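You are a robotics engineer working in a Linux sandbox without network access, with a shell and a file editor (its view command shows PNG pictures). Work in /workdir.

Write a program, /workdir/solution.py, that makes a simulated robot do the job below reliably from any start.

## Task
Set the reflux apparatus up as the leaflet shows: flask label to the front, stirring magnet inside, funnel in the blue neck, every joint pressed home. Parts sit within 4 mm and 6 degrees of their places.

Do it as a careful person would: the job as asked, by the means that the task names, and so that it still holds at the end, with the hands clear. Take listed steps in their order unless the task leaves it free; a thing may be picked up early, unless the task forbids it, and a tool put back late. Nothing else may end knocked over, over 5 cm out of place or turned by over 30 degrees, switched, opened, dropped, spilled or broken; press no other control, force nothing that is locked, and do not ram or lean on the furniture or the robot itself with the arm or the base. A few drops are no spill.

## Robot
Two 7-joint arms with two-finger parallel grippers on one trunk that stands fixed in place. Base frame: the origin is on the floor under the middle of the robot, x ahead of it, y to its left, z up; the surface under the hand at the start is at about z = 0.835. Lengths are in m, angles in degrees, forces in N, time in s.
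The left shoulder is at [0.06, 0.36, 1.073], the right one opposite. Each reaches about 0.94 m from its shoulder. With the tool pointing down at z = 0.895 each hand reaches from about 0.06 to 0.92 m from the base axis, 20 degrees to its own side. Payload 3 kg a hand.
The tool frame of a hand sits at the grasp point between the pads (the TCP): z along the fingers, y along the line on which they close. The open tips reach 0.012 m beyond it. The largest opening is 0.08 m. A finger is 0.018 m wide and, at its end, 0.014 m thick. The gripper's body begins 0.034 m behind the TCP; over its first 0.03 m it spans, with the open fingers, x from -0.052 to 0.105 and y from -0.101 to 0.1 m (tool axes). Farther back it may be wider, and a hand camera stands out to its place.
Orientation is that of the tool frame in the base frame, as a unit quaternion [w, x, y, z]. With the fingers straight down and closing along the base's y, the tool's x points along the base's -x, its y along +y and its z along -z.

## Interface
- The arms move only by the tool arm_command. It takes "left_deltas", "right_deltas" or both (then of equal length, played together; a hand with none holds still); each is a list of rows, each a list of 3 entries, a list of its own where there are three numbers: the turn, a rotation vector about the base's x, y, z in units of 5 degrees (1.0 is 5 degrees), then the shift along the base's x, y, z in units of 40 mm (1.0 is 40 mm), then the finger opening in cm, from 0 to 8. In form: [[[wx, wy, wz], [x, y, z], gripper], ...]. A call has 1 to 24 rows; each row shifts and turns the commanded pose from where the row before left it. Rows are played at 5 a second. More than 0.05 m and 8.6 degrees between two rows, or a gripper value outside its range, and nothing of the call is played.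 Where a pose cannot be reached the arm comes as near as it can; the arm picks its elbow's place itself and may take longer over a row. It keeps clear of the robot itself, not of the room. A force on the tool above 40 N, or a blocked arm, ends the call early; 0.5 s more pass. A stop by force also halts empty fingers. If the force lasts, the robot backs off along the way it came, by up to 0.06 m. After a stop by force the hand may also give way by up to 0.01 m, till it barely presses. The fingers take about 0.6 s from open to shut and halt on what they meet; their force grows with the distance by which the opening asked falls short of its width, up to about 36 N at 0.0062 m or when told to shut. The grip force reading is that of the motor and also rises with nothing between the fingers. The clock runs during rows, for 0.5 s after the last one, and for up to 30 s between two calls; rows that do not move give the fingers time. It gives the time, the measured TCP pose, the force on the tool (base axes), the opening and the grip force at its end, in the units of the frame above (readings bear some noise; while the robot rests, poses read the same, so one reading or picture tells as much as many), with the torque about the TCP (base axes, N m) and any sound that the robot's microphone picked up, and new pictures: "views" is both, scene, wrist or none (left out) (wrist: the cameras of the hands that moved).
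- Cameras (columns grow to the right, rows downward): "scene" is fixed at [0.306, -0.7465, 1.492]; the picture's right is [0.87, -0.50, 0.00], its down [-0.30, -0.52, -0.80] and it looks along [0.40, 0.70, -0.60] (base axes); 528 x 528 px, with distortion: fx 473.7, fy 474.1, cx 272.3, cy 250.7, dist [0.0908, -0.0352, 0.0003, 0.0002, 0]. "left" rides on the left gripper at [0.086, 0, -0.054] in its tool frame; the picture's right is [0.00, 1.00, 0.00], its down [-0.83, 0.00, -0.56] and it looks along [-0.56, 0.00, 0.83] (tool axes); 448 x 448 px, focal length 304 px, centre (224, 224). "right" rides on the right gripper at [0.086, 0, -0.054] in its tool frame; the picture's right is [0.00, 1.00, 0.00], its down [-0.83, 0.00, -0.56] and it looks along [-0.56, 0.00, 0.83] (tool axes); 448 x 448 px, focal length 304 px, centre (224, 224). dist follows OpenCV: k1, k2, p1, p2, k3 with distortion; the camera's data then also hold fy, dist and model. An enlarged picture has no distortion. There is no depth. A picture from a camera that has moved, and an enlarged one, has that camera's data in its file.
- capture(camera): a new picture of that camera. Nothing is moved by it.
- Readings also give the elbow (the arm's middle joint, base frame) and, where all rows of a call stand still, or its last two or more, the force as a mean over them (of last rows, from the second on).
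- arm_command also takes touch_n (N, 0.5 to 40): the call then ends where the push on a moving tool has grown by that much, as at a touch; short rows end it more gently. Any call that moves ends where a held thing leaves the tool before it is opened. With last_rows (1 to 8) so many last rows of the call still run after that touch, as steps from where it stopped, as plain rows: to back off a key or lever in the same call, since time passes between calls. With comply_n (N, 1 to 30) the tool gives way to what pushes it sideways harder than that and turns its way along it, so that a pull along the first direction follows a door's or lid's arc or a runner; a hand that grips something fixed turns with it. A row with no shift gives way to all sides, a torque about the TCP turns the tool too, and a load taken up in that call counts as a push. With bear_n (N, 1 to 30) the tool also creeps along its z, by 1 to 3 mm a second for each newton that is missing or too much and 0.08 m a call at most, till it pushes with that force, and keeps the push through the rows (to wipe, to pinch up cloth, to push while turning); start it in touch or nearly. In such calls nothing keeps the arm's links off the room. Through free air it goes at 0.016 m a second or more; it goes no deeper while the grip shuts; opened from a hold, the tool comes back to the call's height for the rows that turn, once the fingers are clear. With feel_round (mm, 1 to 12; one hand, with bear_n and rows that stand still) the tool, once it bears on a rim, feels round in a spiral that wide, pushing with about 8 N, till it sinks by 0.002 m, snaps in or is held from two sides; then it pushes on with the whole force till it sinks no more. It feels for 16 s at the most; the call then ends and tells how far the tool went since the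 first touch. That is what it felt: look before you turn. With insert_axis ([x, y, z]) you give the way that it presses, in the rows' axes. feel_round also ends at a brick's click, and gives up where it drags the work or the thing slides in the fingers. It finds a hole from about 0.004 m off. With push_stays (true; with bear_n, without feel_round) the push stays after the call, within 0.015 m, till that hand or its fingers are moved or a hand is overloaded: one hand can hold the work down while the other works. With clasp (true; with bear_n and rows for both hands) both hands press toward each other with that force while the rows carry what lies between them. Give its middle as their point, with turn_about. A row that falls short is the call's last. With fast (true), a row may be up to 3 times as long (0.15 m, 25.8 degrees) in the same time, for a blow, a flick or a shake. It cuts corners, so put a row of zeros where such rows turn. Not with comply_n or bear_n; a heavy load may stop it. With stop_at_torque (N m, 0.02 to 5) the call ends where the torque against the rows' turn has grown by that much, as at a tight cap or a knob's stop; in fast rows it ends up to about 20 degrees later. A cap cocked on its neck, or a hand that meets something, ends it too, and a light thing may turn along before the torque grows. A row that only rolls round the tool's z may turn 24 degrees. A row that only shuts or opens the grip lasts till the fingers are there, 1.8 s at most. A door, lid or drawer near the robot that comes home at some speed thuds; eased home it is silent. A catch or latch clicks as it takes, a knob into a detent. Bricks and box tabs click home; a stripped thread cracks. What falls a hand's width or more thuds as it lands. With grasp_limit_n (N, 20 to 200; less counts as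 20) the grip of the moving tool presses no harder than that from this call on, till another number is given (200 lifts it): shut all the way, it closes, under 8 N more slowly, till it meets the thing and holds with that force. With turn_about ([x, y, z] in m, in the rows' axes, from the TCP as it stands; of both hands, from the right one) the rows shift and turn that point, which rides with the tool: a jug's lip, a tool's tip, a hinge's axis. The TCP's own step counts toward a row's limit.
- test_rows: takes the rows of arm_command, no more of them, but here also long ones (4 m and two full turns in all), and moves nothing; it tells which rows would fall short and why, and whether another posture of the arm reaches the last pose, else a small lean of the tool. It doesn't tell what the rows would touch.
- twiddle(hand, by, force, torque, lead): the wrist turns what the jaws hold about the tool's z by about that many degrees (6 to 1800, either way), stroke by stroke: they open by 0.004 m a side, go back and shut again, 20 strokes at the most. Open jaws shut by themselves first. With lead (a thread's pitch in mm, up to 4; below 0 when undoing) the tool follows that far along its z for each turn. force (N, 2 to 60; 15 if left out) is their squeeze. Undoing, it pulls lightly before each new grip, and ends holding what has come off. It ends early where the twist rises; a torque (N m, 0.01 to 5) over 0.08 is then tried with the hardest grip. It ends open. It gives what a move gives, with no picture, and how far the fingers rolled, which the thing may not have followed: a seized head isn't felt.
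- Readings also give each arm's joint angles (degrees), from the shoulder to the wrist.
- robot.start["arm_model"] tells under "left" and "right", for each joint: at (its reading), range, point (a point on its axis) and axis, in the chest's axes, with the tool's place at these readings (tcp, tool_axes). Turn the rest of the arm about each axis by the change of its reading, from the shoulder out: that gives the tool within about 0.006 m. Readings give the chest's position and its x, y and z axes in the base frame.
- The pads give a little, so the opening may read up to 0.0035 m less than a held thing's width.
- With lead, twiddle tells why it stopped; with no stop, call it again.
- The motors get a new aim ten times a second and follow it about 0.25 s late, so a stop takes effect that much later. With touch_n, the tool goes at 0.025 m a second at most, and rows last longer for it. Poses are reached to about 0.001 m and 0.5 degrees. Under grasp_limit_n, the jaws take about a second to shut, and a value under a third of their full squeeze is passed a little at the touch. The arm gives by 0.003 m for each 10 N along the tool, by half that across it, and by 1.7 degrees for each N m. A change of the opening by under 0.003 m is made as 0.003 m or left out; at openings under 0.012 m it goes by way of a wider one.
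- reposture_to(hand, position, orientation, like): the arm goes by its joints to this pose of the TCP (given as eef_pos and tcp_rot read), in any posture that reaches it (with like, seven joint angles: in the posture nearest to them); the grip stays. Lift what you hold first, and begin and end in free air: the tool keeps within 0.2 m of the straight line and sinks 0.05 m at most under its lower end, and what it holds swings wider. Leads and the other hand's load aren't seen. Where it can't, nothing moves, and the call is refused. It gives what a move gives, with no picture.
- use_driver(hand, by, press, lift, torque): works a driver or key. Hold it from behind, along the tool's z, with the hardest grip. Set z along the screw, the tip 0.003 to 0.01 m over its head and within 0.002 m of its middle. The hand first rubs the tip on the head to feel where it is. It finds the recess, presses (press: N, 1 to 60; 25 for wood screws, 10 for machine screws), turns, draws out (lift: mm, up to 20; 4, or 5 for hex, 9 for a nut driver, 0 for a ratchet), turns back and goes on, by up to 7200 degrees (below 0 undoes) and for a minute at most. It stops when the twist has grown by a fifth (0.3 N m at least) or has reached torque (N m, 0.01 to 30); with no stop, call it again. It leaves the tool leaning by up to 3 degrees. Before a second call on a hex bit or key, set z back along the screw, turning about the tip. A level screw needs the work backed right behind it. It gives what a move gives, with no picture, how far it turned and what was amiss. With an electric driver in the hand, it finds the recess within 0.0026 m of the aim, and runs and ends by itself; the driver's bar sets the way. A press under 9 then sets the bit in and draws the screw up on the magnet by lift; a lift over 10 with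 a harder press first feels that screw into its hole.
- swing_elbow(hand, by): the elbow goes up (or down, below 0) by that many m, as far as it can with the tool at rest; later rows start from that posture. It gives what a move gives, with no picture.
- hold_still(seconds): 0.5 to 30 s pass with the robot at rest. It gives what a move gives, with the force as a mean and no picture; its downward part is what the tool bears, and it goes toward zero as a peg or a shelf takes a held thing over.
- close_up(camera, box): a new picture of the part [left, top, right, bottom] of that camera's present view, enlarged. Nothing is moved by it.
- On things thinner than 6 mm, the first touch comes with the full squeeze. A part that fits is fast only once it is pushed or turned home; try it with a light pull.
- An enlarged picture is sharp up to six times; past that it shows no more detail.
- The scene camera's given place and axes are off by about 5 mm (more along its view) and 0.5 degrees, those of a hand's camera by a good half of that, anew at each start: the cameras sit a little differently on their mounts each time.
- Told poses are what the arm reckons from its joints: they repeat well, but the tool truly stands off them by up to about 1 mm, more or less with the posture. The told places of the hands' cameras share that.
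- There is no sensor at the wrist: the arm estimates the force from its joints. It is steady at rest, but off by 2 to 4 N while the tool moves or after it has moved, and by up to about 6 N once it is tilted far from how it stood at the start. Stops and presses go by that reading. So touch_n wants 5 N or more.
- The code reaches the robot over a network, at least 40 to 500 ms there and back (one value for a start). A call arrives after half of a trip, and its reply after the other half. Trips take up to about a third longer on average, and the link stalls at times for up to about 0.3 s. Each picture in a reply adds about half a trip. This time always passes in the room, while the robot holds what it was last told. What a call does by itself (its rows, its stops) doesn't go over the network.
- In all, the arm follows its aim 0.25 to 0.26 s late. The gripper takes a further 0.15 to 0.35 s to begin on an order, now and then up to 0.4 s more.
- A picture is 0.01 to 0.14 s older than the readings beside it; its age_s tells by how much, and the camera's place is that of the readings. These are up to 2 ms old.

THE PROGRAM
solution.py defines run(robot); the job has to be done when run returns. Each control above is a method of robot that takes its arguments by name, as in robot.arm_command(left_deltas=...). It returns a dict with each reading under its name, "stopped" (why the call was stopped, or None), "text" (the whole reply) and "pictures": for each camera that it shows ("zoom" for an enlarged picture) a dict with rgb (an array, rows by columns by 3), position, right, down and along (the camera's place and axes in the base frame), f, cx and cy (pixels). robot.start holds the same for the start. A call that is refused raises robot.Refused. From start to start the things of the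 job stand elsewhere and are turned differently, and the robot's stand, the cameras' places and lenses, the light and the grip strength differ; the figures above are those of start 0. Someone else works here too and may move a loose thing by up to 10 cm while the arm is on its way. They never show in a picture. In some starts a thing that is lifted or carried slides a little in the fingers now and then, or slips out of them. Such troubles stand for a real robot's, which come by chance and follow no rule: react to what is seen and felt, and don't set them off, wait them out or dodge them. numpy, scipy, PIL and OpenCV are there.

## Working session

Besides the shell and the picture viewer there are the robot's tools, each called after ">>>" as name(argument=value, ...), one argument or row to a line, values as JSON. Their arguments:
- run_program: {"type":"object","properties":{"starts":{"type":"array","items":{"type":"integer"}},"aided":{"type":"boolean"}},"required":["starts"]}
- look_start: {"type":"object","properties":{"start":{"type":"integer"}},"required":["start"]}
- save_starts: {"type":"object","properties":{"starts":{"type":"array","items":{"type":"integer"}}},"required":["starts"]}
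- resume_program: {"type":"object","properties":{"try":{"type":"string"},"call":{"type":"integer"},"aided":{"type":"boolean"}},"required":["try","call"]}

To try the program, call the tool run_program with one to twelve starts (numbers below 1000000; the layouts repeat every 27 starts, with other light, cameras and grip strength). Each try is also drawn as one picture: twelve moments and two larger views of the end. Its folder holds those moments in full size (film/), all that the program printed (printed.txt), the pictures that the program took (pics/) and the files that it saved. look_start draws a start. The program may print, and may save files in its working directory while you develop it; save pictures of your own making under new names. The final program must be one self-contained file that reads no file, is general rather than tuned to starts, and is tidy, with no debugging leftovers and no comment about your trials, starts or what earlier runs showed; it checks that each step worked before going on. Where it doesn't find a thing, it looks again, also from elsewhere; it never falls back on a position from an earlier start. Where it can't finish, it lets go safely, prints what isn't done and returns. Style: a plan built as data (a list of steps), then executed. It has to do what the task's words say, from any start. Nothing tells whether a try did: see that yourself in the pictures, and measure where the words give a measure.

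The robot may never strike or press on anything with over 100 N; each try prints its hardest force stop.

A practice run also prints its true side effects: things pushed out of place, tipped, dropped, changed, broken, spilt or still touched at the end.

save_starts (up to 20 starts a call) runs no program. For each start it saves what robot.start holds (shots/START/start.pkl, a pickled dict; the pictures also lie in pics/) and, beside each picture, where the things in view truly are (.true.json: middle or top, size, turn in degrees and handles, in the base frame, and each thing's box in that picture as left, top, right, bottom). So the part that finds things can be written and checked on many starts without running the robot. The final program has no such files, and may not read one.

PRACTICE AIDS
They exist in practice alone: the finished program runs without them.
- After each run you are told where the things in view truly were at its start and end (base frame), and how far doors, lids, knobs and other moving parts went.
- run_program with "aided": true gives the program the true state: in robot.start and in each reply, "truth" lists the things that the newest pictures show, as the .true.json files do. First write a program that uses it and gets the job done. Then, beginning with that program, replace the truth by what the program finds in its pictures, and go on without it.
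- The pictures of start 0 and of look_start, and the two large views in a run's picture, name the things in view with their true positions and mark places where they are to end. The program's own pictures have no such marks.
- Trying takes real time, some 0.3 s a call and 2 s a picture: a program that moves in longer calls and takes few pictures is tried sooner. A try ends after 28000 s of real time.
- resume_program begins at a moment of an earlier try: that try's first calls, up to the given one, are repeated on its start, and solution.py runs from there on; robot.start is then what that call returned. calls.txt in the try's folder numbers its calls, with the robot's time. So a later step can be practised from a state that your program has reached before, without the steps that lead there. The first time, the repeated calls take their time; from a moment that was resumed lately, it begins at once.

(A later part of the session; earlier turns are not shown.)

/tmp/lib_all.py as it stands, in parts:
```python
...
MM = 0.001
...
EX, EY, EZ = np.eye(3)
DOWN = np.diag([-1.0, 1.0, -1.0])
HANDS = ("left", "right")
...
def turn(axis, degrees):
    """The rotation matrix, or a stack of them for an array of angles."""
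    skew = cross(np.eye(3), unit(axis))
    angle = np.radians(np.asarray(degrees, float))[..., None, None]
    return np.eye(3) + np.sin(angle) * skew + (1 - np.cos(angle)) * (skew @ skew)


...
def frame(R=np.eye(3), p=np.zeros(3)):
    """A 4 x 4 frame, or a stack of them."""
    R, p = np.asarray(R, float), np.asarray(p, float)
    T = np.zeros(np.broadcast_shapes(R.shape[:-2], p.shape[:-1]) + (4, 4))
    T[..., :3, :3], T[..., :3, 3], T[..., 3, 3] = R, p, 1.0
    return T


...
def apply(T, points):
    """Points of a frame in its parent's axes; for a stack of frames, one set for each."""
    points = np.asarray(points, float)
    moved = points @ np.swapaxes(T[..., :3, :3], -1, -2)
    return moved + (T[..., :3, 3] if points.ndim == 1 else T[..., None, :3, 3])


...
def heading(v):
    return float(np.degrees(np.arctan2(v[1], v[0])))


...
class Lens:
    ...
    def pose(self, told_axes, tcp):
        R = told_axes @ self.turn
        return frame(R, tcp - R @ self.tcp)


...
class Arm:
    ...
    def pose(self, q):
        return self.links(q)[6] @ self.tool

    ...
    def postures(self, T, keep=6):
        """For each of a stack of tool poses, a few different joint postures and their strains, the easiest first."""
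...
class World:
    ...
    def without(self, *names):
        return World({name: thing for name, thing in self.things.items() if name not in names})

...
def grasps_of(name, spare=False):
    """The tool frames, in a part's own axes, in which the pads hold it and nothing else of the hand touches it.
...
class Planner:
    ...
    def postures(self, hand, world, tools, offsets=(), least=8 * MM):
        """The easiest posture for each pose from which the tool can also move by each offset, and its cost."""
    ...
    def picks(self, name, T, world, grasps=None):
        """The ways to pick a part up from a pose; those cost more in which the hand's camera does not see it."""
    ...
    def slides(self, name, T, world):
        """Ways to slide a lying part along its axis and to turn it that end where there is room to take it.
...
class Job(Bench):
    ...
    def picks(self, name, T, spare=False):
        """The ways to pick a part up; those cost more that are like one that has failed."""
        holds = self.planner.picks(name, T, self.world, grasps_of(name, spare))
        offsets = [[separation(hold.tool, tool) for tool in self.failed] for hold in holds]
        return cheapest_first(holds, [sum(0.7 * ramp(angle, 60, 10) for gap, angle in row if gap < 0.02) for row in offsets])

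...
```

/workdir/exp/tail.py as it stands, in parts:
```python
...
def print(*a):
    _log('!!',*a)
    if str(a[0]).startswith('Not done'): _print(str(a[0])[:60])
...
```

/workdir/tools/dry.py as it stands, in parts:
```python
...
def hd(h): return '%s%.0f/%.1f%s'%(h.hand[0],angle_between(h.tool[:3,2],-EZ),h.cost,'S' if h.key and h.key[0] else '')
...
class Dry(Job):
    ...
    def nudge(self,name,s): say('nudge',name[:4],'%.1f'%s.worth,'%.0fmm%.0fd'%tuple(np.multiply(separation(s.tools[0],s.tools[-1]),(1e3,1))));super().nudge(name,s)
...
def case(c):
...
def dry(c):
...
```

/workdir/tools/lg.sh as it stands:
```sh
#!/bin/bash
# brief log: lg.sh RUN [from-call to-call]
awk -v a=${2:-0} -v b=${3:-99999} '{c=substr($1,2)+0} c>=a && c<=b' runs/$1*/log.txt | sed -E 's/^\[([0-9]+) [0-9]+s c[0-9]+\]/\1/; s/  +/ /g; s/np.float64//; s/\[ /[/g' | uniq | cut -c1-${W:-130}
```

View /workdir/runs/047_start82/film.png

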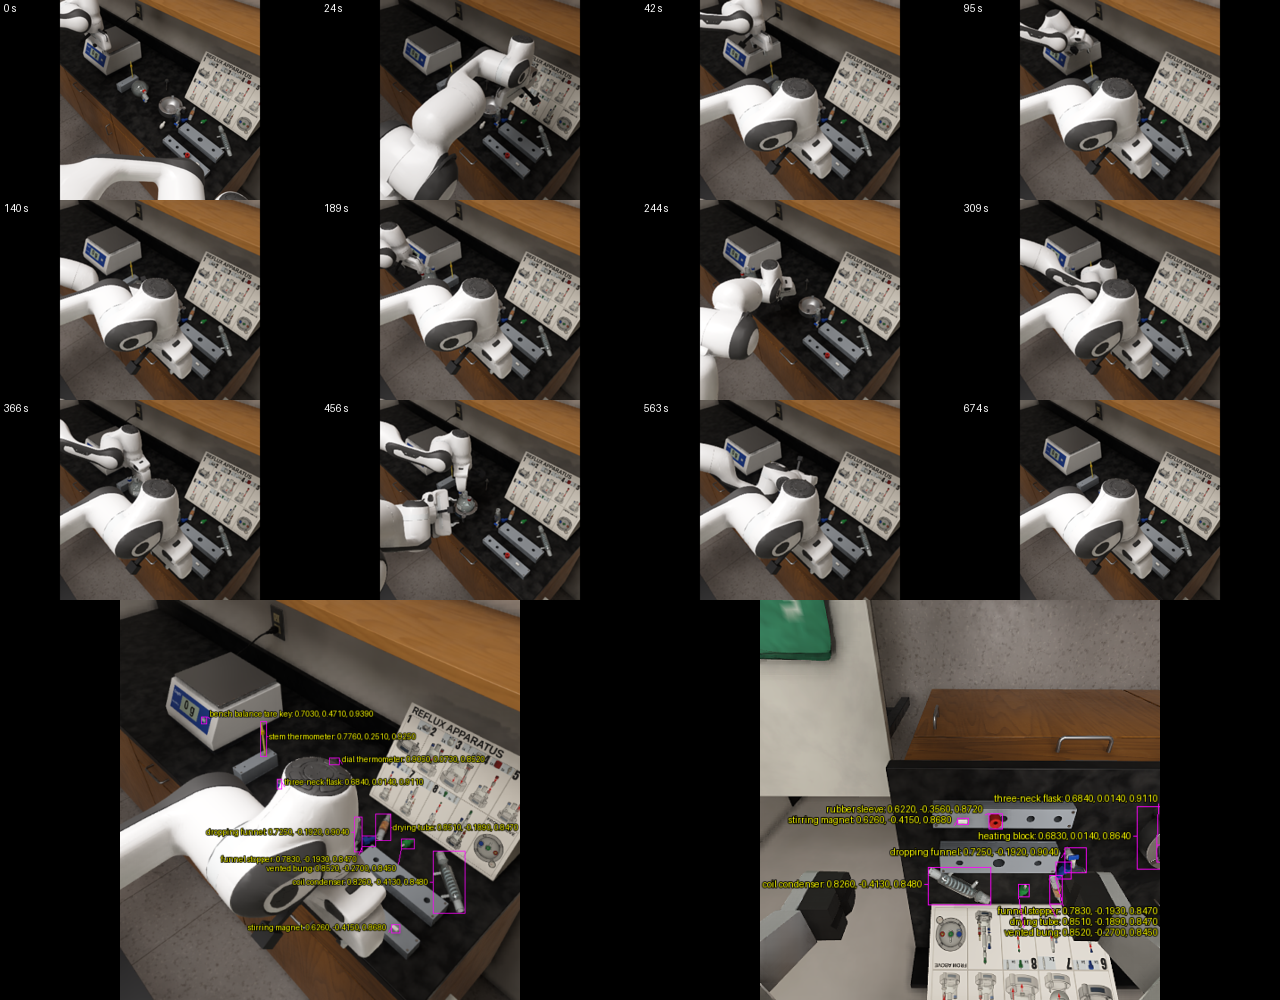

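```bash
cd /workdir && W=130 tools/lg.sh 047_start81 205 391 | grep -vE " gw |refit" | awk '/host block/{k=$1; if(k in seen)next; seen[k]=1} {print}' | head -50; sed -n 1,175p src/g_plan.py
```

```text
205 STEP flask into the block, label to the front
205 take flask left tilt54 cost0.21 key(False, 18, (60.0)) open50
225 held flask q0.78 tip [0.3 -0.3 0. ] 1.0d w30.0 
226 STOP reposture_to stopped (left hand the tool {}
226 !! Trouble the left arm was stopped on its way (stopped (left hand): the held thing left the tool; the commanded pose is now t
226 !! Trouble the flask has slipped out of the fingers
240 search flask 3 q0.32 m0.23 [599.5 193.3 885.2] [-0.79 0.61 -0.03] -129 
252 search flask 6 q0.61 m0.36 [609.9 202.4 876.5] [-0.69 0.59 -0.43] 139 
323 search flask 14 q0.76 m0.49 [610. 202.2 876. ] [-0.69 0.58 -0.43] 139 
323 take flask right tilt39 cost0.94 key(False, 125, (330.0)) open40
338 held flask q0.56 tip [5. 1.9 -13.7] 7.6d w19.5 
349 lined right tilt84 cost0.00 keyNone open42
356 sunk tip-seat [0.1 0.5 37.7] 0.0d w18.5
357 STOP arm_command stopped in row 5 ( TOUCH {'right': [-2.5, 0.1, -4.8]}
358 STOP arm_command stopped in row 3 ( TOUCH {'right': [-2.4, 0.5, -4.7]}
359 inserted tip-seat [-2.4 -0.1 6.9] 0.3d
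388 HEARD snap
389 pressed [1] locked 1 {'flask'} 
391 press_again flask True
391 STEP dial thermometer into the block's well
391 take dial left tilt2 cost0.72 key(False, 33, 0) open52


# ---------------------------------------------------------------- planning

SLIM, WIDE = 8 * MM, 20 * MM
HOVER = 0.07
RIM_OPENING = 0.045
STRADDLE = 0.05
TRUNK = {"trunk": (Shape().box((-200, -200, 0), (200, 200, 1600), NOTHING), np.eye(4))}

# One way to hold a part at a pose. key is the same for grasps that the part's symmetry makes alike;
# away leads from the tool's pose to where the open hand comes from, and rise to where the part is free.
Hold = collections.namedtuple("Hold", "cost hand key grasp width opening tool q away rise")
Grasps = collections.namedtuple("Grasps", "frames widths costs keys")
Stroke = collections.namedtuple("Stroke", "worth hand tools q")


def round_grasps(name, grips, pitches):
    """For each grasp across a part's axis: the tool's frame at a point of the part, that point, the width and a cost.

    A thin stem may also be pinched askew; it turns as the pads close.
    """
    for (point, radius), pitch, flip, skew in itertools.product(grips, pitches, (0, 180), (0, 20, -20, 40, -40)):
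        lever = norm(point - PARTS[name].shape.middle) * (name != "thermometer")
        if (pitch or not flip) and (skew == 0 or radius < 3 * MM):
            yield (frame(turn(EX, skew) @ turn(EY, pitch) @ DOWN @ turn(EZ, flip)), point,
                   2 * radius + 28 * MM * np.tan(np.radians(abs(skew))),
                   2.0 * lever + 0.3 * (np.hypot(*point[:2]) > 0) + 0.002 * pitch + 0.01 * abs(skew))


def end_grasps(name):
    """The same for the grasps from end to end of a short part, and of the dial's head by its faces."""
    part = PARTS[name]
    low, high = (82 * MM, 94 * MM) if name == "dial" else np.array(part.shape.bounds)[:, 2]
    for flip, aside, pitch in itertools.product((90, -90), (0, 3.5, -3.5, 6, -6), part.lying) if high - low < 0.06 else ():
        offset = frame(p=np.multiply((aside, 0, -12 * (name == "dial")), MM))
        yield (frame(turn(EY, pitch) @ DOWN @ turn(EZ, flip)) @ offset, (low + high) / 2 * EZ,
               high - low + 0.25 * abs(90 - pitch) * MM, 0.5 + 0.06 * abs(aside))


@functools.cache
def grasps_of(name, spare=False):
    """The tool frames, in a part's own axes, in which the pads hold it and nothing else of the hand touches it.

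    The spare ones are for moving a part that is hard to get at; it cannot be put in its place with them.
    """
    part, rows, rolls = PARTS[name], [], np.arange(0.0, 360, 7.5 if spare else 15)
    if spare:
        kinds = [*round_grasps(name, part.grips, (120, 135)), *round_grasps(name, part.spare, range(50, 151, 20)),
                 *end_grasps(name)]
    else:
        kinds = round_grasps(name, part.grips, range(60, 121, 15) if name == "magnet" else range(0, 106, 15))
    for kind, ((tool, point, width, cost), depth) in enumerate(itertools.product(kinds, (0, 3.5, 6.5))):
        slim = width < 0.028 or name == "dial" or (spare and name == "flask")
        if depth == 0 or (slim and (depth < 6 or not spare)):
            rows += [(frame(turn(EZ, roll), point) @ backed(tool, PAD + depth * MM), width,
                      cost + (0.04 if width > 0.008 else 0.1) * depth, (spare, kind, roll if part.period == 360 else 0))
                     for roll in rolls]
    frames, widths, costs, keys = zip(*rows)
    frames, widths, costs = np.array(frames), np.array(widths), np.array(costs)
    fits = np.flatnonzero(World().plus(name, np.eye(4)).hand_gap(frames, widths + 3 * MM, MM) > 0.4 * MM)
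    return Grasps(frames[fits], widths[fits], costs[fits], [keys[k] for k in fits])


def squeezed(grasp):
    """The grasp that comes about when the closing pads have turned the part's axis into their plane."""
    closing = grasp[:3, 1]
    if abs(closing[2]) > 0.9:
        return grasp
    level = unit(closing * (1, 1, 0))
    R = turn(cross(closing, level) + 1e-12, angle_between(closing, level))
    return turned_about(grasp, R, apply(grasp, 1.5 * PAD * EZ))


def upright_roll(name, T):
    """A pose of a part that may be held at any roll, rolled so that its x axis points upward."""
    return T if PARTS[name].period == 360 else frame(axes_from(T[:3, 2], EZ), T[:3, 3])


def resting_turns(name, T):
    """The orientations, but for their heading, in which a part that is at a pose may be left on the counter.

    A small one that stands on its head may be left aslant, to roll onto its side.
    """
    lying = axes_from(turn(EY, min(PARTS[name].lying, key=lambda tilt: abs(tilt - 90))) @ EZ, EZ)
    aslant = bool(T[2, 2] < -0.7) and name in ("stopper", "adaptor")
    roll = angle_about(T[:3, 2], axes_from(T[:3, 2], EZ)[:, 0], T[:3, 0])
    if name in ("funnel", "condenser"):
        rolls = [np.sign(roll) * np.clip(abs(roll), 75, 105)] if abs(T[2, 2]) < 0.35 else [90, -90]
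    else:
        rolls = [{"stopper": 22.5, "flask": roll}.get(name, 0)]
    return np.array([*(lying @ turn(EZ, rolls)), *[np.eye(3)] * (name in ("flask", "sleeve")),
                     *[turn(EY, 25) @ lying] * aslant])


def carried(name, before, after):
    """The least motion that takes a part from one pose to another that looks the same as the second."""
    if PARTS[name].period == 360:
        return after @ inverse(before)
    middle = PARTS[name].shape.middle * EZ
    R = turn(cross(before[:3, 2], after[:3, 2]) + 1e-12, angle_between(before[:3, 2], after[:3, 2]))
    return frame(R, apply(after, middle) - R @ apply(before, middle))


def corners(tools):
    """Of a series of poses, the first, the last and those at which the way changes."""
    steps = inverse(tools[:-1]) @ tools[1:]
    return tools[np.r_[True, abs(steps[1:] - steps[:-1]).max((1, 2)) > 0.005, True]]


def chosen(grasps, keys):
    picked = [k for k, key in enumerate(grasps.keys) if key in keys]
    return Grasps(*(column[picked] for column in grasps[:3]), [grasps.keys[k] for k in picked])


def only(grasp, width):
    return Grasps(grasp[None], np.array([width]), np.zeros(1), [None])


def as_held(name, grasp, width):
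    """A grasp that the hand has; all round the part's axis, unless the part has a front."""
    frames = frame(turn(EZ, np.arange(0, 360, 360 if PARTS[name].period == 360 else 10))) @ grasp
    return Grasps(frames, np.full(len(frames), width), np.zeros(len(frames)), [None] * len(frames))


def cheapest_first(holds, surcharges):
    return sorted((hold._replace(cost=hold.cost + extra) for hold, extra in zip(holds, surcharges)), key=lambda hold: hold.cost)


def unlike(holds, angle):
    """Holds without those that are turned by less than an angle from an earlier one."""
    kept = []
    for hold in holds:
        if all(separation(hold.tool, other.tool)[1] > angle for other in kept):
            kept.append(hold)
    return kept


def centred(hold):
    """Whether a push by this hold goes along the part's axis."""
    return np.hypot(*hold.grasp[:2, 3]) < 0.02


def best_pair(first, second):
    """The cheapest two holds, one of each list, that are the same grasp of the same hand."""
    best = {(hold.hand, hold.key): hold for hold in reversed(second)}
    pairs = [(hold, best[hold.hand, hold.key]) for hold in first if (hold.hand, hold.key) in best]
    return min(pairs, key=lambda pair: pair[0].cost + pair[1].cost, default=None)


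class Planner:
    """Grasps, viewpoints and routes that keep the arms clear of what is known."""

    def __init__(self, arms):
        self.arms = arms
        self.rng = np.random.default_rng(2)

    def arm_gap(self, hand, q, world):
        centres, radii = self.arms[hand].balls(q)
        return world.clearance(centres, radii, 0.04)

    def postures(self, hand, world, tools, offsets=(), least=8 * MM):
        """The easiest posture for each pose from which the tool can also move by each offset, and its cost."""
        arm = self.arms[hand]
        q, cost = arm.postures(tools, 4)
        for offset in (None, *offsets):
            n, k = np.nonzero(np.isfinite(cost))
            there, strain = q[n, k], 0
            if offset is not None:
                there, strain = arm.follow(there, shifted(tools[n], np.broadcast_to(offset, (len(tools), 3))[n]))
            gap = self.arm_gap(hand, there, world)
            cost[n, k] += np.where(gap > least, 0.4 * strain + 0.3 * ramp(gap, 0.04, 0.008), np.inf)
        best = cost.argmin(1)
        return q[np.arange(len(q)), best], cost.min(1)
```

```bash
cd /workdir && sed -n 175,300p src/g_plan.py; grep -n '"dial"' src/b_parts.py; grep -n "FURNITURE" -A12 src/b_parts.py | head -40; head -c 1500 tools/dry.py
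```

```text
    def holds(self, name, T, grasps, world, rise, hands=HANDS, least=1.2 * MM):
        """The ways to hold a part at a pose and to raise it from there, the cheapest first."""
        world = world.without(name)
        above, tools = world.without("counter"), T @ grasps.frames
        k = np.flatnonzero((tools[:, 2, 2] < 0.3) & (tools[:, 2, 3] > TABLE) & ((tools @ MOUNT)[:, 2, 3] > TABLE + 0.03))
        low = np.zeros(len(tools))
        low[k] = world.only("counter").hand_gap(tools[k], grasps.widths[k] + WIDE, 4 * MM)
        k = k[low[k] > least]
        gap = np.full(len(k), 0.012)
        for height in np.linspace(0, rise, 2 + int(rise / 0.035)):
            gap = np.minimum(gap, above.hand_gap(shifted(tools[k], height * EZ), grasps.widths[k] + SLIM, 0.012))
            k, gap = k[gap > least], gap[gap > least]
        away, opening = np.zeros((len(k), 3)), np.zeros(len(k))
        for (margin, room), upward in itertools.product(((WIDE, 3 * MM), (SLIM, least)), (False, True)):
            todo = np.flatnonzero(opening == 0)
            way = HOVER * (np.tile(EZ, (len(k), 1)) if upward else -tools[k, :3, 2])
            for share in (0, 0.15, 0.3, 0.65, 1):
                poses, openings = shifted(tools[k[todo]], share * way[todo]), grasps.widths[k[todo]] + margin
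                free = above.hand_gap(poses, openings, 4 * MM) > np.minimum(gap[todo], room) - 0.1 * MM
                free[free] = World().plus(name, T).hand_gap(poses[free], openings[free], MM) > least - MM
                todo = todo[free]
            away[todo], opening[todo] = way[todo], grasps.widths[k[todo]] + margin
        k, gap, away, opening = (column[opening > 0] for column in (k, gap, away, opening))
        base = (grasps.costs[k] + 0.8 * ramp(gap, 0.012, 0.001) ** 2 + 0.4 * ramp(low[k], 3.5 * MM, MM)
                + 0.15 * (opening < grasps.widths[k] + WIDE))
        holds = []
        for hand in hands if len(k) else ():
            q, cost = self.postures(hand, world, tools[k], (away, rise * EZ), 5 * MM + 3 * least)
            holds += [Hold(base[i] + 0.6 * cost[i], hand, grasps.keys[k[i]], grasps.frames[k[i]], grasps.widths[k[i]],
                           opening[i], tools[k[i]], q[i], away[i], rise) for i in np.flatnonzero(np.isfinite(cost))]
        return sorted(holds, key=lambda hold: hold.cost)

    def picks(self, name, T, world, grasps=None):
        """The ways to pick a part up from a pose; those cost more in which the hand's camera does not see it."""
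        T = upright_roll(name, T)
        foot = apply(T, PARTS[name].shape.skin(0.008))[:, 2].min()
        rise = 0.035 + max(TABLE + 0.05 - foot, 0) * (0.4 if abs(T[2, 2]) < 0.7 else 1)
        holds = self.holds(name, T, grasps or grasps_of(name), world, rise)
        eyes = np.reshape([(hold.tool @ MOUNT)[:3, 3] + share * hold.away for hold in holds for share in (0, 1)], (-1, 3))
        blind = hidden(screens_for(name, world), apply(T, PARTS[name].shape.middle), eyes).reshape(-1, 2) @ (0.25, 0.5)
        return cheapest_first(holds, blind)

    def seats(self, name, T, grasps, world, rise, hands=HANDS, least=1.2 * MM):
        """The ways to hold a part at its seat; those cost more in which the hand bars the other one's view."""
        holds = self.holds(name, T, grasps, world, rise, hands, least)
        return cheapest_first(holds, [0.7 * ramp(SIDE[hold.hand] * hold.tool[1, 2], 0.2, 0.8) for hold in holds])

    def any_free(self, holds, world):
        """Whether one of the better holds keeps well clear of these things."""
        holds = [hold for hold in holds if hold.cost < holds[0].cost + 0.8][:30]
        tools, aways, openings = (np.array([getattr(hold, key) for hold in holds]) for key in ("tool", "away", "opening"))
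        gaps = np.minimum(world.hand_gap(tools, openings, 0.008), world.hand_gap(shifted(tools, aways), openings, 0.008))
        return any(gap > 6 * MM and self.arm_gap(hold.hand, hold.q, world) > 0.02 for gap, hold in zip(gaps, holds))

    def stroke(self, series, world, opening):
        """Of several series of tool poses, the part of one that a hand can best follow from its start."""
        best = None
        for tools, worth in series:
            clear = world.hand_gap(np.r_[[backed(tools[0], HOVER), backed(tools[0], HOVER / 2)], tools], opening, 4 * MM)
            tools = tools[:max(0, np.r_[clear > 2 * MM, False].argmin() - 2)]
            for hand in HANDS if len(tools) > 1 else ():
                (q,), (cost,) = self.postures(hand, world, tools[:1], [-HOVER * tools[0, :3, 2]])
                there = q
                for count, tool in enumerate(tools[1:] if np.isfinite(cost) else (), 2):
                    there, strain = self.arms[hand].follow(there, tool)
                    if strain > 0.8 or self.arm_gap(hand, there, world) < 8 * MM:
                        break
                    cost = max(cost, strain)
                    if best is None or worth[count - 1] - 0.3 * cost > best.worth:
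                        best = Stroke(worth[count - 1] - 0.3 * cost, hand, tools[:count], q)
        return best

    def slides(self, name, T, world):
        """Ways to slide a lying part along its axis and to turn it that end where there is room to take it.

        Each is a series of level frames at the part's thickest place; the shortest come first.
        """
        part, others = PARTS[name], world.without(name, "counter")
        point, radius = max(part.grips, key=lambda grip: (grip[1], -norm(grip[0] - part.shape.middle)))
        start = frame(turn(EZ, heading(T[:3, 2])), apply(T, point))
        skin = part.shape.skin(0.006)
        body = apply(inverse(start) @ T, skin[::1 + len(skin) // 150])
        least = min(others.clearance(apply(start, body)) - 1.5 * MM, 0.0)
        steps = np.array([frame(p=0.01 * EX), frame(p=-0.01 * EX), frame(turn(EZ, 15)), frame(turn(EZ, -15))])
        takes = frame(turn(EZ, [0, 180]) @ DOWN, 7 * MM * EZ)
        paths, seen = [[start]], set()
        for _ in range(26):
            ends = (np.array([path[-1] for path in paths])[:, None] @ steps).reshape(-1, 4, 4)
            fresh = []
            for k, end in enumerate(ends):
                cell = (*np.rint((end[:2, 3] - start[:2, 3]) / 0.009), round(heading(end[:3, 0] @ start[:3, :3]) / 15) % 24)
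                if cell not in seen and on_counter(world, end[:3, 3], min(0.04, edge_gap(world, start[:3, 3]) - MM)):
                    seen.add(cell)
                    fresh.append(k)
            fresh = np.array(fresh, int)
            fresh = fresh[others.clearance(apply(ends[fresh], body), cap=2 * MM) > least]
            if len(fresh) == 0:
                return
            paths = [paths[k // 4] + [ends[k]] for k in fresh]
            room = others.hand_gap((ends[fresh, None] @ takes).reshape(-1, 4, 4), 2 * radius + WIDE, 6 * MM)
            roomy = (room.reshape(-1, 2).max(1) > 5 * MM) & (ends[fresh, 0, 3] < max(0.82, start[0, 3] + 0.04))
            yield from (shifted(np.array(path), (TABLE + 2 * radius - start[2, 3]) * EZ)
                        for path, fine in zip(paths, roomy) if fine)

    def nudge(self, name, T, world):
        """A stroke of the shut fingertips, pressed on a lying part, that brings it toward a roomier place."""
        best, spins = None, turn(EZ, [90, -90, 60, -60, 120, -120, 30, -30, 150, -150, 0, 180]) @ DOWN
        paths = (path for path in itertools.islice(self.slides(name, T, world), 0, 150, 3)
                 if self.picks(name, path[-1] @ inverse(path[0]) @ T, world))
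        paths = list(itertools.islice(paths, 8))
        asides = frame(p=np.vstack([np.zeros(3), turn(EZ, np.arange(0, 360, 45)) @ EX * 3.5 * MM]))
        for lean, path in itertools.product((0, 12, 24), paths):
            path = path @ asides[world.without(name, "counter").clearance((path[0] @ asides)[:, None, :3, 3], cap=0.014).argmax()]
            worth = np.linspace(0, 1, len(path)) + (np.arange(len(path)) == len(path) - 1) - 0.01 * lean
            series = [(backed(frame(turn(EY, -lean) @ path[:, :3, :3] @ spin, path[:, :3, 3]), TIP), worth - 0.03 * (k // 2))
                      for k, spin in enumerate(spins)]
            stroke = self.stroke(series, world.without(name), 0)
            if stroke and (best is None or stroke.worth > best.worth):
                best = stroke
            if best and best.worth > 1.2:
                break
        return best

    def swivel(self, T, world):
        """A stroke of the fingertips, pressed astride the lying flask's bulb, that turns it to where it can be taken."""
159:    "dial": Part(dial_shape(), "block", (57.9, 52.2, 4), 33, lying=(92, 80.5),
189:FURNITURE = {
190-    "counter": Shape().box((COUNTER_FRONT / MM, COUNTER_END / MM, -835), (600, 1500, 0), NOTHING),
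191-    "racks": racks_shape(),
192-    "balance": Shape().box((50, 745, 0), (360, 1045, 170), NOTHING),
193-    "shelf": Shape().box((235, -260, 470), (600, 1500, 560), NOTHING).box((560, -600, 0), (700, 1500, 900), NOTHING),
194-}
195-LEAFLET, NECKS = leaflet_shape(), necks_shape()
196-
197-MOUNT = frame(axes_from([-0.5626, 0, 0.8267], EY), [0.086, 0, -0.054])
198-PAD, TIP = 3 * MM, 12 * MM
199-BETWEEN_PADS = np.array([(x, 0, z) for x in (-8, -4, 0, 4, 8) for z in (-5, -1, 3, 7, 11)]) * MM
200-PALM = [((-21, -101, -50), (21, 101, -34)), ((-26, -101, -70), (26, 101, -50)), ((-32, -101, -104), (32, 101, -70)),
201-        ((-52, -18, -84), (-20, 18, -47)), ((28, -8, -108), (72, 8, -76)), ((-26, -92, -155), (26, 92, -112))]
# dry.py [-q] CASE... : kinematic dry run. CASE = gN (ground truth 0-11), rN (random), or runs/…/ck.pkl
__name__='x'
exec(open('/workdir/tools/det.py').read())
import traceback
FAST='-f' in sys.argv
def hd(h): return '%s%.0f/%.1f%s'%(h.hand[0],angle_between(h.tool[:3,2],-EZ),h.cost,'S' if h.key and h.key[0] else '')
class _R:
    class Refused(Exception): pass
    start=pickle.load(open('/workdir/shots/0/start.pkl','rb'))
OUT=[]
def say(*a): OUT.append(' '.join(map(str,a)))
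class FakeRig(Rig):
    fake=0.02
    def setq(self,hand,q):
        T=self.arms[hand].pose(q);self.readings[hand+'_joint angles']=q;self.readings[hand+'_eef_pos']=T[:3,3];self.readings[hand+'_tcp_rot']=np.roll(Rotation.from_matrix(T[:3,:3]).as_quat(),1)
    def move(self,hand,goal,step=.02,rest=0,gently=0,**k):
        a=self.aim[hand];d,an=separation(a,goal);q=self.joints(hand);bad=False
        for s in np.linspace(0,1,2+int(d/.04+an/15))[1:]:
            q,st=self.arms[hand].follow(q,blend(a,goal,s));bad|=not np.isfinite(st)
        if bad: say('!limit')
        self.setq(hand,q);self.aim[hand]=goal;return {'stopped':None}
    def grip(self,hand,opening,**k):
        self.jaws[hand]=float(np.clip(opening,0,OPEN));self.readings[hand+'_grip_width']=self.fake if k else self.jaws[hand];return self.width(hand)
    def travel(self,hand,path,goal): self.setq(hand,path[-1]);self.aim[hand]=self.tool(hand)
    def look(self,*a,**k): return None
class Dry(Job):
    def confirm(self,*a,**k): return []
    def fi
```

```bash
cd /workdir && sed -n 300,345p src/g_plan.py; sed -n 150,186p src/b_parts.py; sed -n 1,122p src/e_arm.py | grep -n "def postures" -A28; tail -n +24 tools/dry.py | cut -c1-260 | head -50
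```

```text
        """A stroke of the fingertips, pressed astride the lying flask's bulb, that turns it to where it can be taken."""
        others, skin = world.without("flask"), PARTS["flask"].shape.skin(0.008)
        top = frame(p=apply(T, 43.5 * MM * EZ) + (0.039 + TIP) * EZ)
        least = min(others.without("counter").clearance(apply(T, skin)), 0) - 2 * MM
        for spare, angle, sense in itertools.product((False, True), range(30, 151, 15), (1, -1)):
            turns = top @ frame(turn(EZ, sense * np.arange(0, angle + 1, 15)))
            poses = turns @ inverse(top) @ T
            if others.without("counter").clearance(apply(poses, skin)).min() > least and all(
                    self.picks("flask", pose, world, grasps_of("flask", spare)) for pose in poses[-2:]):
                series = [(turns @ frame(turn(EZ, spin) @ DOWN), np.arange(len(turns))) for spin in range(0, 360, 30)]
                if stroke := self.stroke(series, others, STRADDLE):
                    return stroke
        return None

    def haul(self, start, goal, world):
        """A stroke that takes the block by its rim toward a pose; where it is far, the hand leans forward."""
        def left(T):
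            return np.dot(separation(T, goal), (10, 1 / 60))
        others, ways, best = world.without("block"), [], None
        skin = PARTS["block"].shape.skin(0.012)
        for end in (goal, frame(start[:3, :3], goal[:3, 3]), blend(frame(start[:3, :3], goal[:3, 3]), goal, 0.3)):
            poses = np.array([blend(start, end, share) for share in np.linspace(0, 1, 2 + int(8 * left(start)))])
            gaps = others.without("counter").clearance(apply(poses, skin))
            ways.append(poses[:np.r_[gaps > min(gaps[0] - 2 * MM, 2 * MM), False].argmin()])
        for lean, step, height in ((0, 90, 0.033), (15, 30, 0.033), (28, 15, 0.035), (35, 10, 0.037), (42, 10, 0.039)):
            astride = frame(turn(EZ, [90, -90]) @ DOWN, (0.057, 0, height))
            tools = start @ frame(turn(EZ, np.arange(0, 360, step)))[:, None] @ astride
            rims = inverse(start) @ frame(turn(EY, -lean) @ tools[..., :3, :3], tools[..., :3, 3]).reshape(-1, 4, 4)
            rims = rims[World().plus("block", np.eye(4)).hand_gap(rims, RIM_OPENING) > 1.5 * MM]
            stroke = self.stroke([(poses @ rim, [left(start) - left(T) + (left(T) < 0.01) for T in poses])
                                  for poses in ways for rim in rims], others, RIM_OPENING)
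            if stroke and stroke.worth > (best.worth if best else 0):
                best = stroke
            if best and best.worth > 0.3:
                break
        return best

    def spots(self, name, T, world, hands):
        """Poses in which to put a part down on the counter with room around it, the handiest first."""
        part, room = PARTS[name], world.pose("racks")[:3, 3]
        turns = (turn(EZ, np.arange(0, 360, 30))[:, None] @ resting_turns(name, T)).reshape(-1, 3, 3)
        skin = part.shape.skin(0.008)
        heights = room[2] - (turns @ part.shape.skin(0.003).T)[:, 2].min(1)
        places = room[:2] + grid(-0.04, 0.33, -0.17, 0.7, 0.025)
        reach = np.min([norm(places - self.arms[hand].shoulder[:2]) for hand in hands], 0)
        others = world.without(name, "counter")
    "sleeve": Part(sleeve_shape(), "adaptor", (0, 0, 39), 8, grips=on_axis(10.2, 10, 13.5), anchors=[(RED, along(9))]),
    "condenser": Part(condenser_shape(), "flask", (0, 0, 109), 26.5, 360,
                      grips=on_axis(14.9, 77, 92, 107) + on_axis(10, 157), spare=on_axis(11.1, 13),
                      anchors=[(GLASS, along(*range(10, 160, 12)))], spurs=with_nipples, pointer=(-27, 0, 63)),
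    "funnel": Part(funnel_shape(), "flask", (0, -38, 101.3), period=360,
                   grips=on_axis(15, 75, 95) + on_axis(10, 129), spare=on_axis(6.4, 9),
                   anchors=[(GLASS, along(*range(58, 135, 10))), (BLUE, (16, 0, 38.5))], spurs=with_tap, pointer=(16, 0, 42)),
    "adaptor": Part(adaptor_shape(), "flask", (0, 38, 101.3),
                    grips=on_axis(10.3, 31.5, 35), spare=on_axis(6.4, 9), anchors=[(WHITE, along(20, 29))]),
    "dial": Part(dial_shape(), "block", (57.9, 52.2, 4), 33, lying=(92, 80.5),
                 grips=on_axis(16, 88.5, 91), spare=on_axis(2, 14, 32, 50, 68), anchors=[(STEEL, along(*range(16, 92, 8)))]),
    "magnet": Part(magnet_shape(), "flask", (0, 0, 148), 0, grips=on_axis(5, 0), anchors=[(WHITE, along(0))]),
}

# The room's frame has its origin on the counter under the middle of the long rack.
RACKS = (((0, 0), (22, 130), 28), ((110, 0), (30, 120), 33), ((110, 590), (70, 22), 50))
RACK_HOLES = ([(0, y, 7.2, 28) for y in (0, 50, 100)]
              + [(110, -80, 7.2, 33), (110, 0, 12, 33), (110, 80, 7.2, 33), (151, 591, 3.6, 50), (70, 591, 2.4, 50)])
COUNTER_FRONT, COUNTER_END = -87 * MM, -206 * MM


def racks_shape():
    shape = Shape()
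    for (x, y), (a, b), height in RACKS:
        shape.box((x - a, y - b, 0), (x + a, y + b, height), NOTHING)
        shape.border(np.array([(x - a, y - b, height), (x + a, y - b, height), (x + a, y + b, height),
                               (x - a, y + b, height)], float), GREY, NOTHING)
    for x, y, radius, height in RACK_HOLES:
        shape.bore([(3, height + 20, radius, radius)], (x, y, 0))
    return shape


def leaflet_shape():
    lean = turn(EY, 35)
    shape = Shape().box((0, -210, 0), (4, 210, 322), NOTHING, lean, (-95, 0, 3)).box((-85, -218, 0), (102, 218, 6), NOTHING)
    corners = np.array([(0, -210, 0), (0, 210, 0), (0, 210, 322), (0, -210, 322)]) @ lean.T + (-95, 0, 3)
    return shape.border(corners, WHITE, NOTHING, -lean[:, 0])
46:    def postures(self, T, keep=6):
47-        """For each of a stack of tool poses, a few different joint postures and their strains, the easiest first."""
48-        up, normal = unit(self.wrist - self.shoulder), self.axes[3]
49-        upper, fore = self.elbow - self.shoulder, self.wrist - self.elbow
50-        a, b = norm(upper), norm(fore)
51-        q7 = np.arange(self.low[6] + 6, self.high[6] - 5, 5.0)
52-        back = inverse(self.pose(np.outer(q7, np.eye(7)[6])))
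53-        reach = apply(T, apply(back, self.wrist)) - self.shoulder
54-        pin = (back[:, :3, :3] @ self.axes[5]) @ np.swapaxes(T[:, :3, :3], 1, 2)
55-        span, way = norm(reach), unit(reach)
56-        with np.errstate(all="ignore"):
57-            at_shoulder = np.arccos((a * a + span * span - b * b) / (2 * a * span))
58-            at_wrist = np.arccos((b * b + span * span - a * a) / (2 * b * span))
59-            upper_lean = at_shoulder + np.radians(angle_between(upper, up))
60-            fore_lean = -at_wrist - np.radians(angle_between(fore, up))
61-            first = unit(pin - dot(pin, way)[..., None] * way)
62-            cos = -dot(pin, way) / (np.tan(fore_lean) * dot(pin, first))
63-            sin = np.sqrt(1 - cos * cos)
64-        crest = np.stack([cos[..., None] * first + sign * sin[..., None] * cross(way, first) for sign in (1, -1)], 2)
65-        level = unit(cross(EZ, way))[:, :, None] * SIDE[self.hand]
66-        swivel = np.degrees(np.arctan2(dot(crest, level), crest[..., 2] / np.hypot(way[..., :1], way[..., 1:2])))
67-        n, k, branch = np.nonzero((swivel > -50) & (swivel < 120))
68-        crest, swivel, way, pin = crest[n, k, branch], swivel[n, k, branch], way[n, k], pin[n, k]
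69-        arm, forearm = (np.cos(lean[n, k])[:, None] * way + np.sin(lean[n, k])[:, None] * crest
70-                        for lean in (upper_lean, fore_lean))
71-        hinge, sense = cross(crest, way), self.axes @ up
72-        q1 = angle_about(self.axes[0], cross(normal, up), arm)
73-        q1 = np.where(abs(q1) > 110, wrap(q1 + 180), q1)
74-        axle = turn(self.axes[0], q1) @ normal
    def travel(self,hand,path,goal): self.setq(hand,path[-1]);self.aim[hand]=self.tool(hand)
    def look(self,*a,**k): return None
class Dry(Job):
    def confirm(self,*a,**k): return []
    def fit_held(self,v): return 1
    def find_lost(self): self.lost=set()
    def observe(self,name,stations,mouth):
        for tool,q in stations: self.barred.append(q);self.go(OTHER[self.held.hand],tool,q);self.barred.pop()
        self.seen=True;return True
    def line_up(self,name):
        if not self.held: self.fetch(name)
        if FAST: 
            ways=self.ways_to(seat_in(self.world,name),PARTS[name].dip+GATE)
            if ways: self.go(self.held.hand,shifted(ways[0].tool,ways[0].rise*EZ),ways[0].q);say('>'+hd(ways[0]));return ways[0]
        self.seen=False;h=super().line_up(name);say('>'+hd(h)+('' if self.seen else ' !BLIND'));return h
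    def take(self,name,hold): self.rig.fake=hold.width-2*MM;say('take',name[:4],hd(hold));super().take(name,hold)
    def put_down(self,*a): say('put');super().put_down(*a)
    def nudge(self,name,s): say('nudge',name[:4],'%.1f'%s.worth,'%.0fmm%.0fd'%tuple(np.multiply(separation(s.tools[0],s.tools[-1]),(1e3,1))));super().nudge(name,s)
    def drag(self,name,s):
        self.rig.fake=.02
        if s: say('drag%s%.0f'%(s.hand[0],angle_between(s.tools[0][:3,2],-EZ)),'%.0fmm%.0fd'%tuple(np.multiply(separation(s.tools[0],s.tools[-1]),(1e3,1))))
        super().drag(name,s)
    def insert(self,hold): self.rig.move(hold.hand,hold.tool);self.rig.clicks+=[1]*(self.held.name not in UNLOCKED);return np.zeros(3)
changed_share=lambda a,b:1
def _ti(self,*a): Exception.__init__(self,*a);say('!'+type(self).__name__,str(self)[:44])
Trouble.__init__=_ti
def random_world(seed):
    rng=np.random.default_rng(seed);room=np.array([.625+rng.choice([-.05,0,0,.05]),-.29-rng.choice([0,0,.05,.1,.15,.2]),TABLE])
    W=World({n:(sh,frame(p=room)) for n,sh in FURNITURE.items()})
    W.things['leaflet']=(LEAFLET,frame(turn(EZ,rng.uniform(-7,7)),room+(rng.uniform(.34,.41),rng.uniform(.04,.18),0)))
    small=(-.06,.24,-.12,.38)
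    box={'block':(-.016,.32,.23,.49),'flask':(.015,.12,.4,.52),'dial':(-.04,.28,.2,.69),'funnel':(-.05,.15,-.04,.2),'condenser':(-.06,.23,-.12,.36)}
    W.put('thermometer',frame(p=room+(.151,.591,.003)))
    for n in ('block','flask','sleeve','magnet','funnel','condenser','dial','drying tube','adaptor','stopper','bung'):
        P=PARTS[n];x0,x1,y0,y1=box.get(n,small);stand=rng.random()
        if n in('stopper','bung','adaptor') and rng.random()<.15: x1=.3
        for _ in range(999):
            R=turn(EZ,rng.uniform(0,360));xy=np.array([rng.uniform(x0,x1),rng.uniform(y0,y1)]);z=0
            if n=='block' and rng.random()<.7: xy=np.array([rng.uniform(0,.19),rng.uniform(.23,.32)])
            if n=='block' or (n=='flask' and stand<.3): pass
            elif n=='sleeve' and stand<.9: xy=np.array([rng.uniform(-.013,.013),rng.uniform(-.09,-.01)]);z=.028
            elif n=='magnet':
                R=R@turn(EY,90);xy=np.array([0,-.099]) if stand<.65 else np.array([rng.uniform(-.011,.011),rng.uniform(-.12,.035)]);z=.028
                if stand<.65: R=turn(EY,90)
            elif n=='funnel' and stand<.4: W.put(n,frame(turn(EZ,180),room+(.11,.08,.0125)));break
            elif n=='condenser' and stand<.12: pass
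            else: R=R@turn(EY,P.lying[0])@turn(EZ,rng.uniform(0,360) if n=='flask' else rng.choice([90,-90])+180*(n=='x'))
            T=frame(R,room+(*xy,0)-(R@(P.shape.middle*EZ))*(1,1,0));sk=apply(T,P.shape.skin(.004));T=shifted(T,(TABLE+z-sk[:,2].min())*EZ);sk=apply(T,P.shape.skin(.004))
            if W.without('counter',*['racks']*(z>0)).clearance(sk)>.001 and on_counter(W,apply(T,P.shape.middle),.02): W.put(n,T);break
        else: return random_world(seed+10000)
```

```bash
cd /workdir && tail -n 22 tools/dry.py | cut -c1-330; sed -n 20,45p src/e_arm.py; sed -n 75,122p src/e_arm.py
```

```text
    else:
        d=pickle.load(open(glob.glob('/workdir/runs/'+c)[0],'rb'));k=d['k'];j.tower=d['tower'];j.rig.clicks=[1]*sum(n not in UNLOCKED for n in j.tower)
        W=World({n:(PARTS[n].shape if n in PARTS else FURNITURE.get(n,LEAFLET),T) for n,T in d['poses'].items()})
    j.world=W;return j,k
def dry(c):
    j,k=case(c);del OUT[:];t0=time.time();res='OK'
    for step in PLAN[k:]:
        say('|');last=len(OUT)
        pickle.dump(dict(k=PLAN.index(step),tower=j.tower,poses={n:T for n,(s,T) in j.world.things.items()}),open('/workdir/runs/dry/%s_%d.pkl'%(c.replace('/','_'),PLAN.index(step)),'wb'))
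        try: tr=j.attempt(step._replace(tries=min(step.tries,3)));tr and not isinstance(tr,Trouble) and say("BUG",repr(tr))
        except Exception: tr=True;say(' / '.join(l.strip()[-70:] for l in traceback.format_exc().splitlines() if l.strip()[0] not in '~^')[-260:])
        if tr: res='FAIL at %s'%step.part;break
        if len(OUT)==last+2 and not any('!' in o for o in OUT[last:]): OUT[last:]=[OUT[last][5:]+OUT[last+1]]
    print(c,res,'%.0fs'%(time.time()-t0),' '.join(OUT),flush=True)
os.makedirs('/workdir/runs/dry',exist_ok=True)
if sys.argv[0].endswith('dry.py'):
    for c in sys.argv[1:]:
        if c[0]!='-': dry(c)
def exact(c):
    j,k=case(c);d=pickle.load(open(glob.glob('/workdir/runs/'+c)[0],'rb'))
    j.rig.readings.update(d['readings']);j.rig.aim,j.rig.jaws=d['aim'],d['jaws'];j.held=d['held'] and Held(*d['held']);j.site=d.get('site');j.source=d.get('source') and Hold(*d['source'])
    return j,k

    def links(self, q):
        """How each link has moved from where it is with all joints at zero."""
        links, T = [], np.eye(4)
        for k in range(7):
            R = turn(self.axes[k], q[..., k])
            T = T @ frame(R, self.points[k] - R @ self.points[k])
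            links.append(T)
        return links

    def pose(self, q):
        return self.links(q)[6] @ self.tool

    def balls(self, q):
        """Centres and radii of balls that cover the upper arm, the forearm and the wrist."""
        links = self.links(q)
        up, side = unit(self.wrist - self.shoulder), self.axes[5]
        out = cross(up, side)
        groups = [(2, [self.shoulder + up * 0.14, self.shoulder + up * 0.25, self.elbow], [0.085, 0.085, 0.095]),
                  (4, [self.wrist - up * 0.28, self.wrist - up * 0.19], [0.075, 0.08]),
                  (4, [self.wrist - up * d + side * s for d in (0.1, 0.0) for s in (-0.06, 0.06)], [0.06] * 4),
                  (5, [self.wrist, self.wrist + out * 0.085 + up * 0.03, self.wrist + out * 0.088 - up * 0.035],
                   [0.06, 0.06, 0.052])]
        return (np.concatenate([apply(links[k], centres) for k, centres, _ in groups], -2),
                np.concatenate([radii for _, _, radii in groups]))

        q = np.stack([q1, angle_about(axle, up, arm), angle_about(sense[2] * arm, axle, hinge),
                      angle_about(hinge, arm, forearm), angle_about(sense[4] * forearm, hinge, pin),
                      angle_about(pin, forearm, T[n, :3, 2]), q7[k]], -1)
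        strain = self.strain(q) + 0.4 * ((swivel - 10) / 80) ** 2 + 0.15 * (q[:, 2] / 100) ** 2
        family = np.clip((swivel + 50) // 34, 0, 4).astype(int) * 2 + (abs(q[:, 4]) > 90)
        order = np.argsort(-strain)
        best, strains = np.zeros((len(T), 10, 7)), np.full((len(T), 10), np.inf)
        best[n[order], family[order]], strains[n[order], family[order]] = q[order], strain[order]
        order = np.argsort(strains, 1)[:, :keep]
        return np.take_along_axis(best, order[..., None], 1), np.take_along_axis(strains, order, 1)

    def strain(self, q):
        """How awkward postures are: 0 at ease, about 1 near a joint's end, infinite past it."""
        margin = np.minimum(q - self.low, self.high - q)
        strain = (np.maximum(1 - margin / [30, 20, 30, 22, 30, 25, 25], 0) ** 2).sum(-1)
        return np.where((margin > 4).all(-1), strain, np.inf)

    def jacobian(self, q, point):
        """The tool's pose, and how each joint shifts a point of the tool (first three rows) and turns it."""
        links = self.links(q)
        T = links[6] @ self.tool
        axes = np.stack([link[..., :3, :3] @ axis for link, axis in zip(links, self.axes)], -2)
        centres = np.stack([apply(link, centre) for link, centre in zip(links, self.points)], -2)
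        return T, np.swapaxes(np.concatenate([cross(axes, apply(T, point)[..., None, :] - centres), axes], -1), -1, -2)

    def nudge(self, q, point, goals):
        """Postures near the given ones that bring a point of the tool to the goals, whichever way the tool turns."""
        weights = np.array([1.0, 1.0, 1.0, 1.0, 0.15, 0.15, 0.05])
        for _ in range(5):
            T, J = self.jacobian(q, point)
            q = np.clip(q + least_step(J[..., :3, :], goals - apply(T, point), weights, 1e-3), self.low + 4, self.high - 4)
        return q

    def follow(self, q, goals):
        """The postures to which a short straight move of the tool leads, and their strains."""
        for _ in range(4):
            T, J = self.jacobian(q, np.zeros(3))
            error = np.concatenate([goals[..., :3, 3] - T[..., :3, 3],
                                    0.5 * sum(cross(T[..., :3, k], goals[..., :3, k]) for k in range(3))], -1)
            q = q + least_step(J, error, np.ones(7), 2e-4)
        return q, np.where(abs(error).max(-1) < 0.004, self.strain(q), np.inf)


def least_step(J, error, weights, damping):
    """The least joint step (degrees) that removes an error."""
    across = np.swapaxes(J, -1, -2)
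    pull = np.linalg.solve((J * weights) @ across + damping * np.eye(J.shape[-2]), error[..., None])
    return np.degrees(weights * (across @ pull)[..., 0])
```

```bash
cd /workdir && cat > /tmp/d1.py <<'EOF'
import sys
sys.argv=['x']
exec(open('/workdir/tools/dry.py').read())
j,k=case('047_start82/ck_221.pkl')
T=j.world.pose('dial');print(T[:3,3],apply(T,88*MM*EZ),j.world.pose('racks')[:3,3],j.world.pose('leaflet')[:3,3],heading(j.world.pose('leaflet')[:3,0]))
for gone in ([],['shelf'],['block','flask'],['leaflet'],['thermometer'],['shelf','block','flask','leaflet','thermometer','racks']):
    w=j.world.without(*gone)
    print(gone,[[hd(h) for h in j.planner.picks('dial',T,w,grasps_of('dial',s))[:3]] for s in (False,True)])
print(j.planner.nudge('dial',T,j.world))
print(len(list(itertools.islice(j.planner.slides('dial',T,j.world),0,150))))
for h in HANDS:
    for tilt in (0,15,30,45,60):
        xs=[x for x in np.arange(0.8,1.1,0.01) if any(np.isfinite(j.rig.arms[h].postures(frame(turn(EY,-tilt)@turn(EZ,s)@DOWN,(x,0.07,0.85))[None])[1]).any() for s in (0,45,90,-45,-90,180))]
        print(h,tilt,xs[-1:],end='; ')
EOF
OMP_NUM_THREADS=1 python3 -W ignore /tmp/d1.py; grep -n "def dial_shape" -A10 src/b_parts.py
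```

```text
[0.871 0.041 0.855] [0.935 0.102 0.851] [ 0.626 -0.34   0.836] [ 1.013 -0.282  0.834] 0.03491927864480524
[] [[], []]
['shelf'] [[], []]
['block', 'flask'] [[], ['l41/0.7S', 'l41/0.7S', 'l41/0.7S']]
['leaflet'] [[], []]
['thermometer'] [[], []]
['shelf', 'block', 'flask', 'leaflet', 'thermometer', 'racks'] [[], ['l41/0.7S', 'l41/0.7S', 'l41/0.7S']]
None
150
left 0 [np.float64(0.8)]; left 15 [np.float64(0.8500000000000001)]; left 30 [np.float64(0.8900000000000001)]; left 45 [np.float64(0.9100000000000001)]; left 60 [np.float64(0.9200000000000002)]; right 0 []; right 15 []; right 30 [np.float64(0.8200000000000001)]; right 45 [np.float64(0.8500000000000001)]; right 60 [np.float64(0.8600000000000001)]; 122:def dial_shape():
123-    shape = Shape().lathe([(0, 3, 0.5, 2, STEEL), (3, 80, 2, 2, STEEL), (80, 83, 3, 16, STEEL), (83, 94, 16, 16, STEEL)])
124-    return shape.ring((0, 0, 94), 14.5, WHITE, STEEL)
125-
126-
127-def magnet_shape():
128-    return Shape().lathe([(-9.4, -7.2, 3, 5.2, WHITE), (-7.2, 7.2, 5.2, 5.2, WHITE), (7.2, 9.4, 5.2, 3, WHITE)])
129-
130-
131-def along(*heights):
132-    return np.outer(heights, EZ)
```

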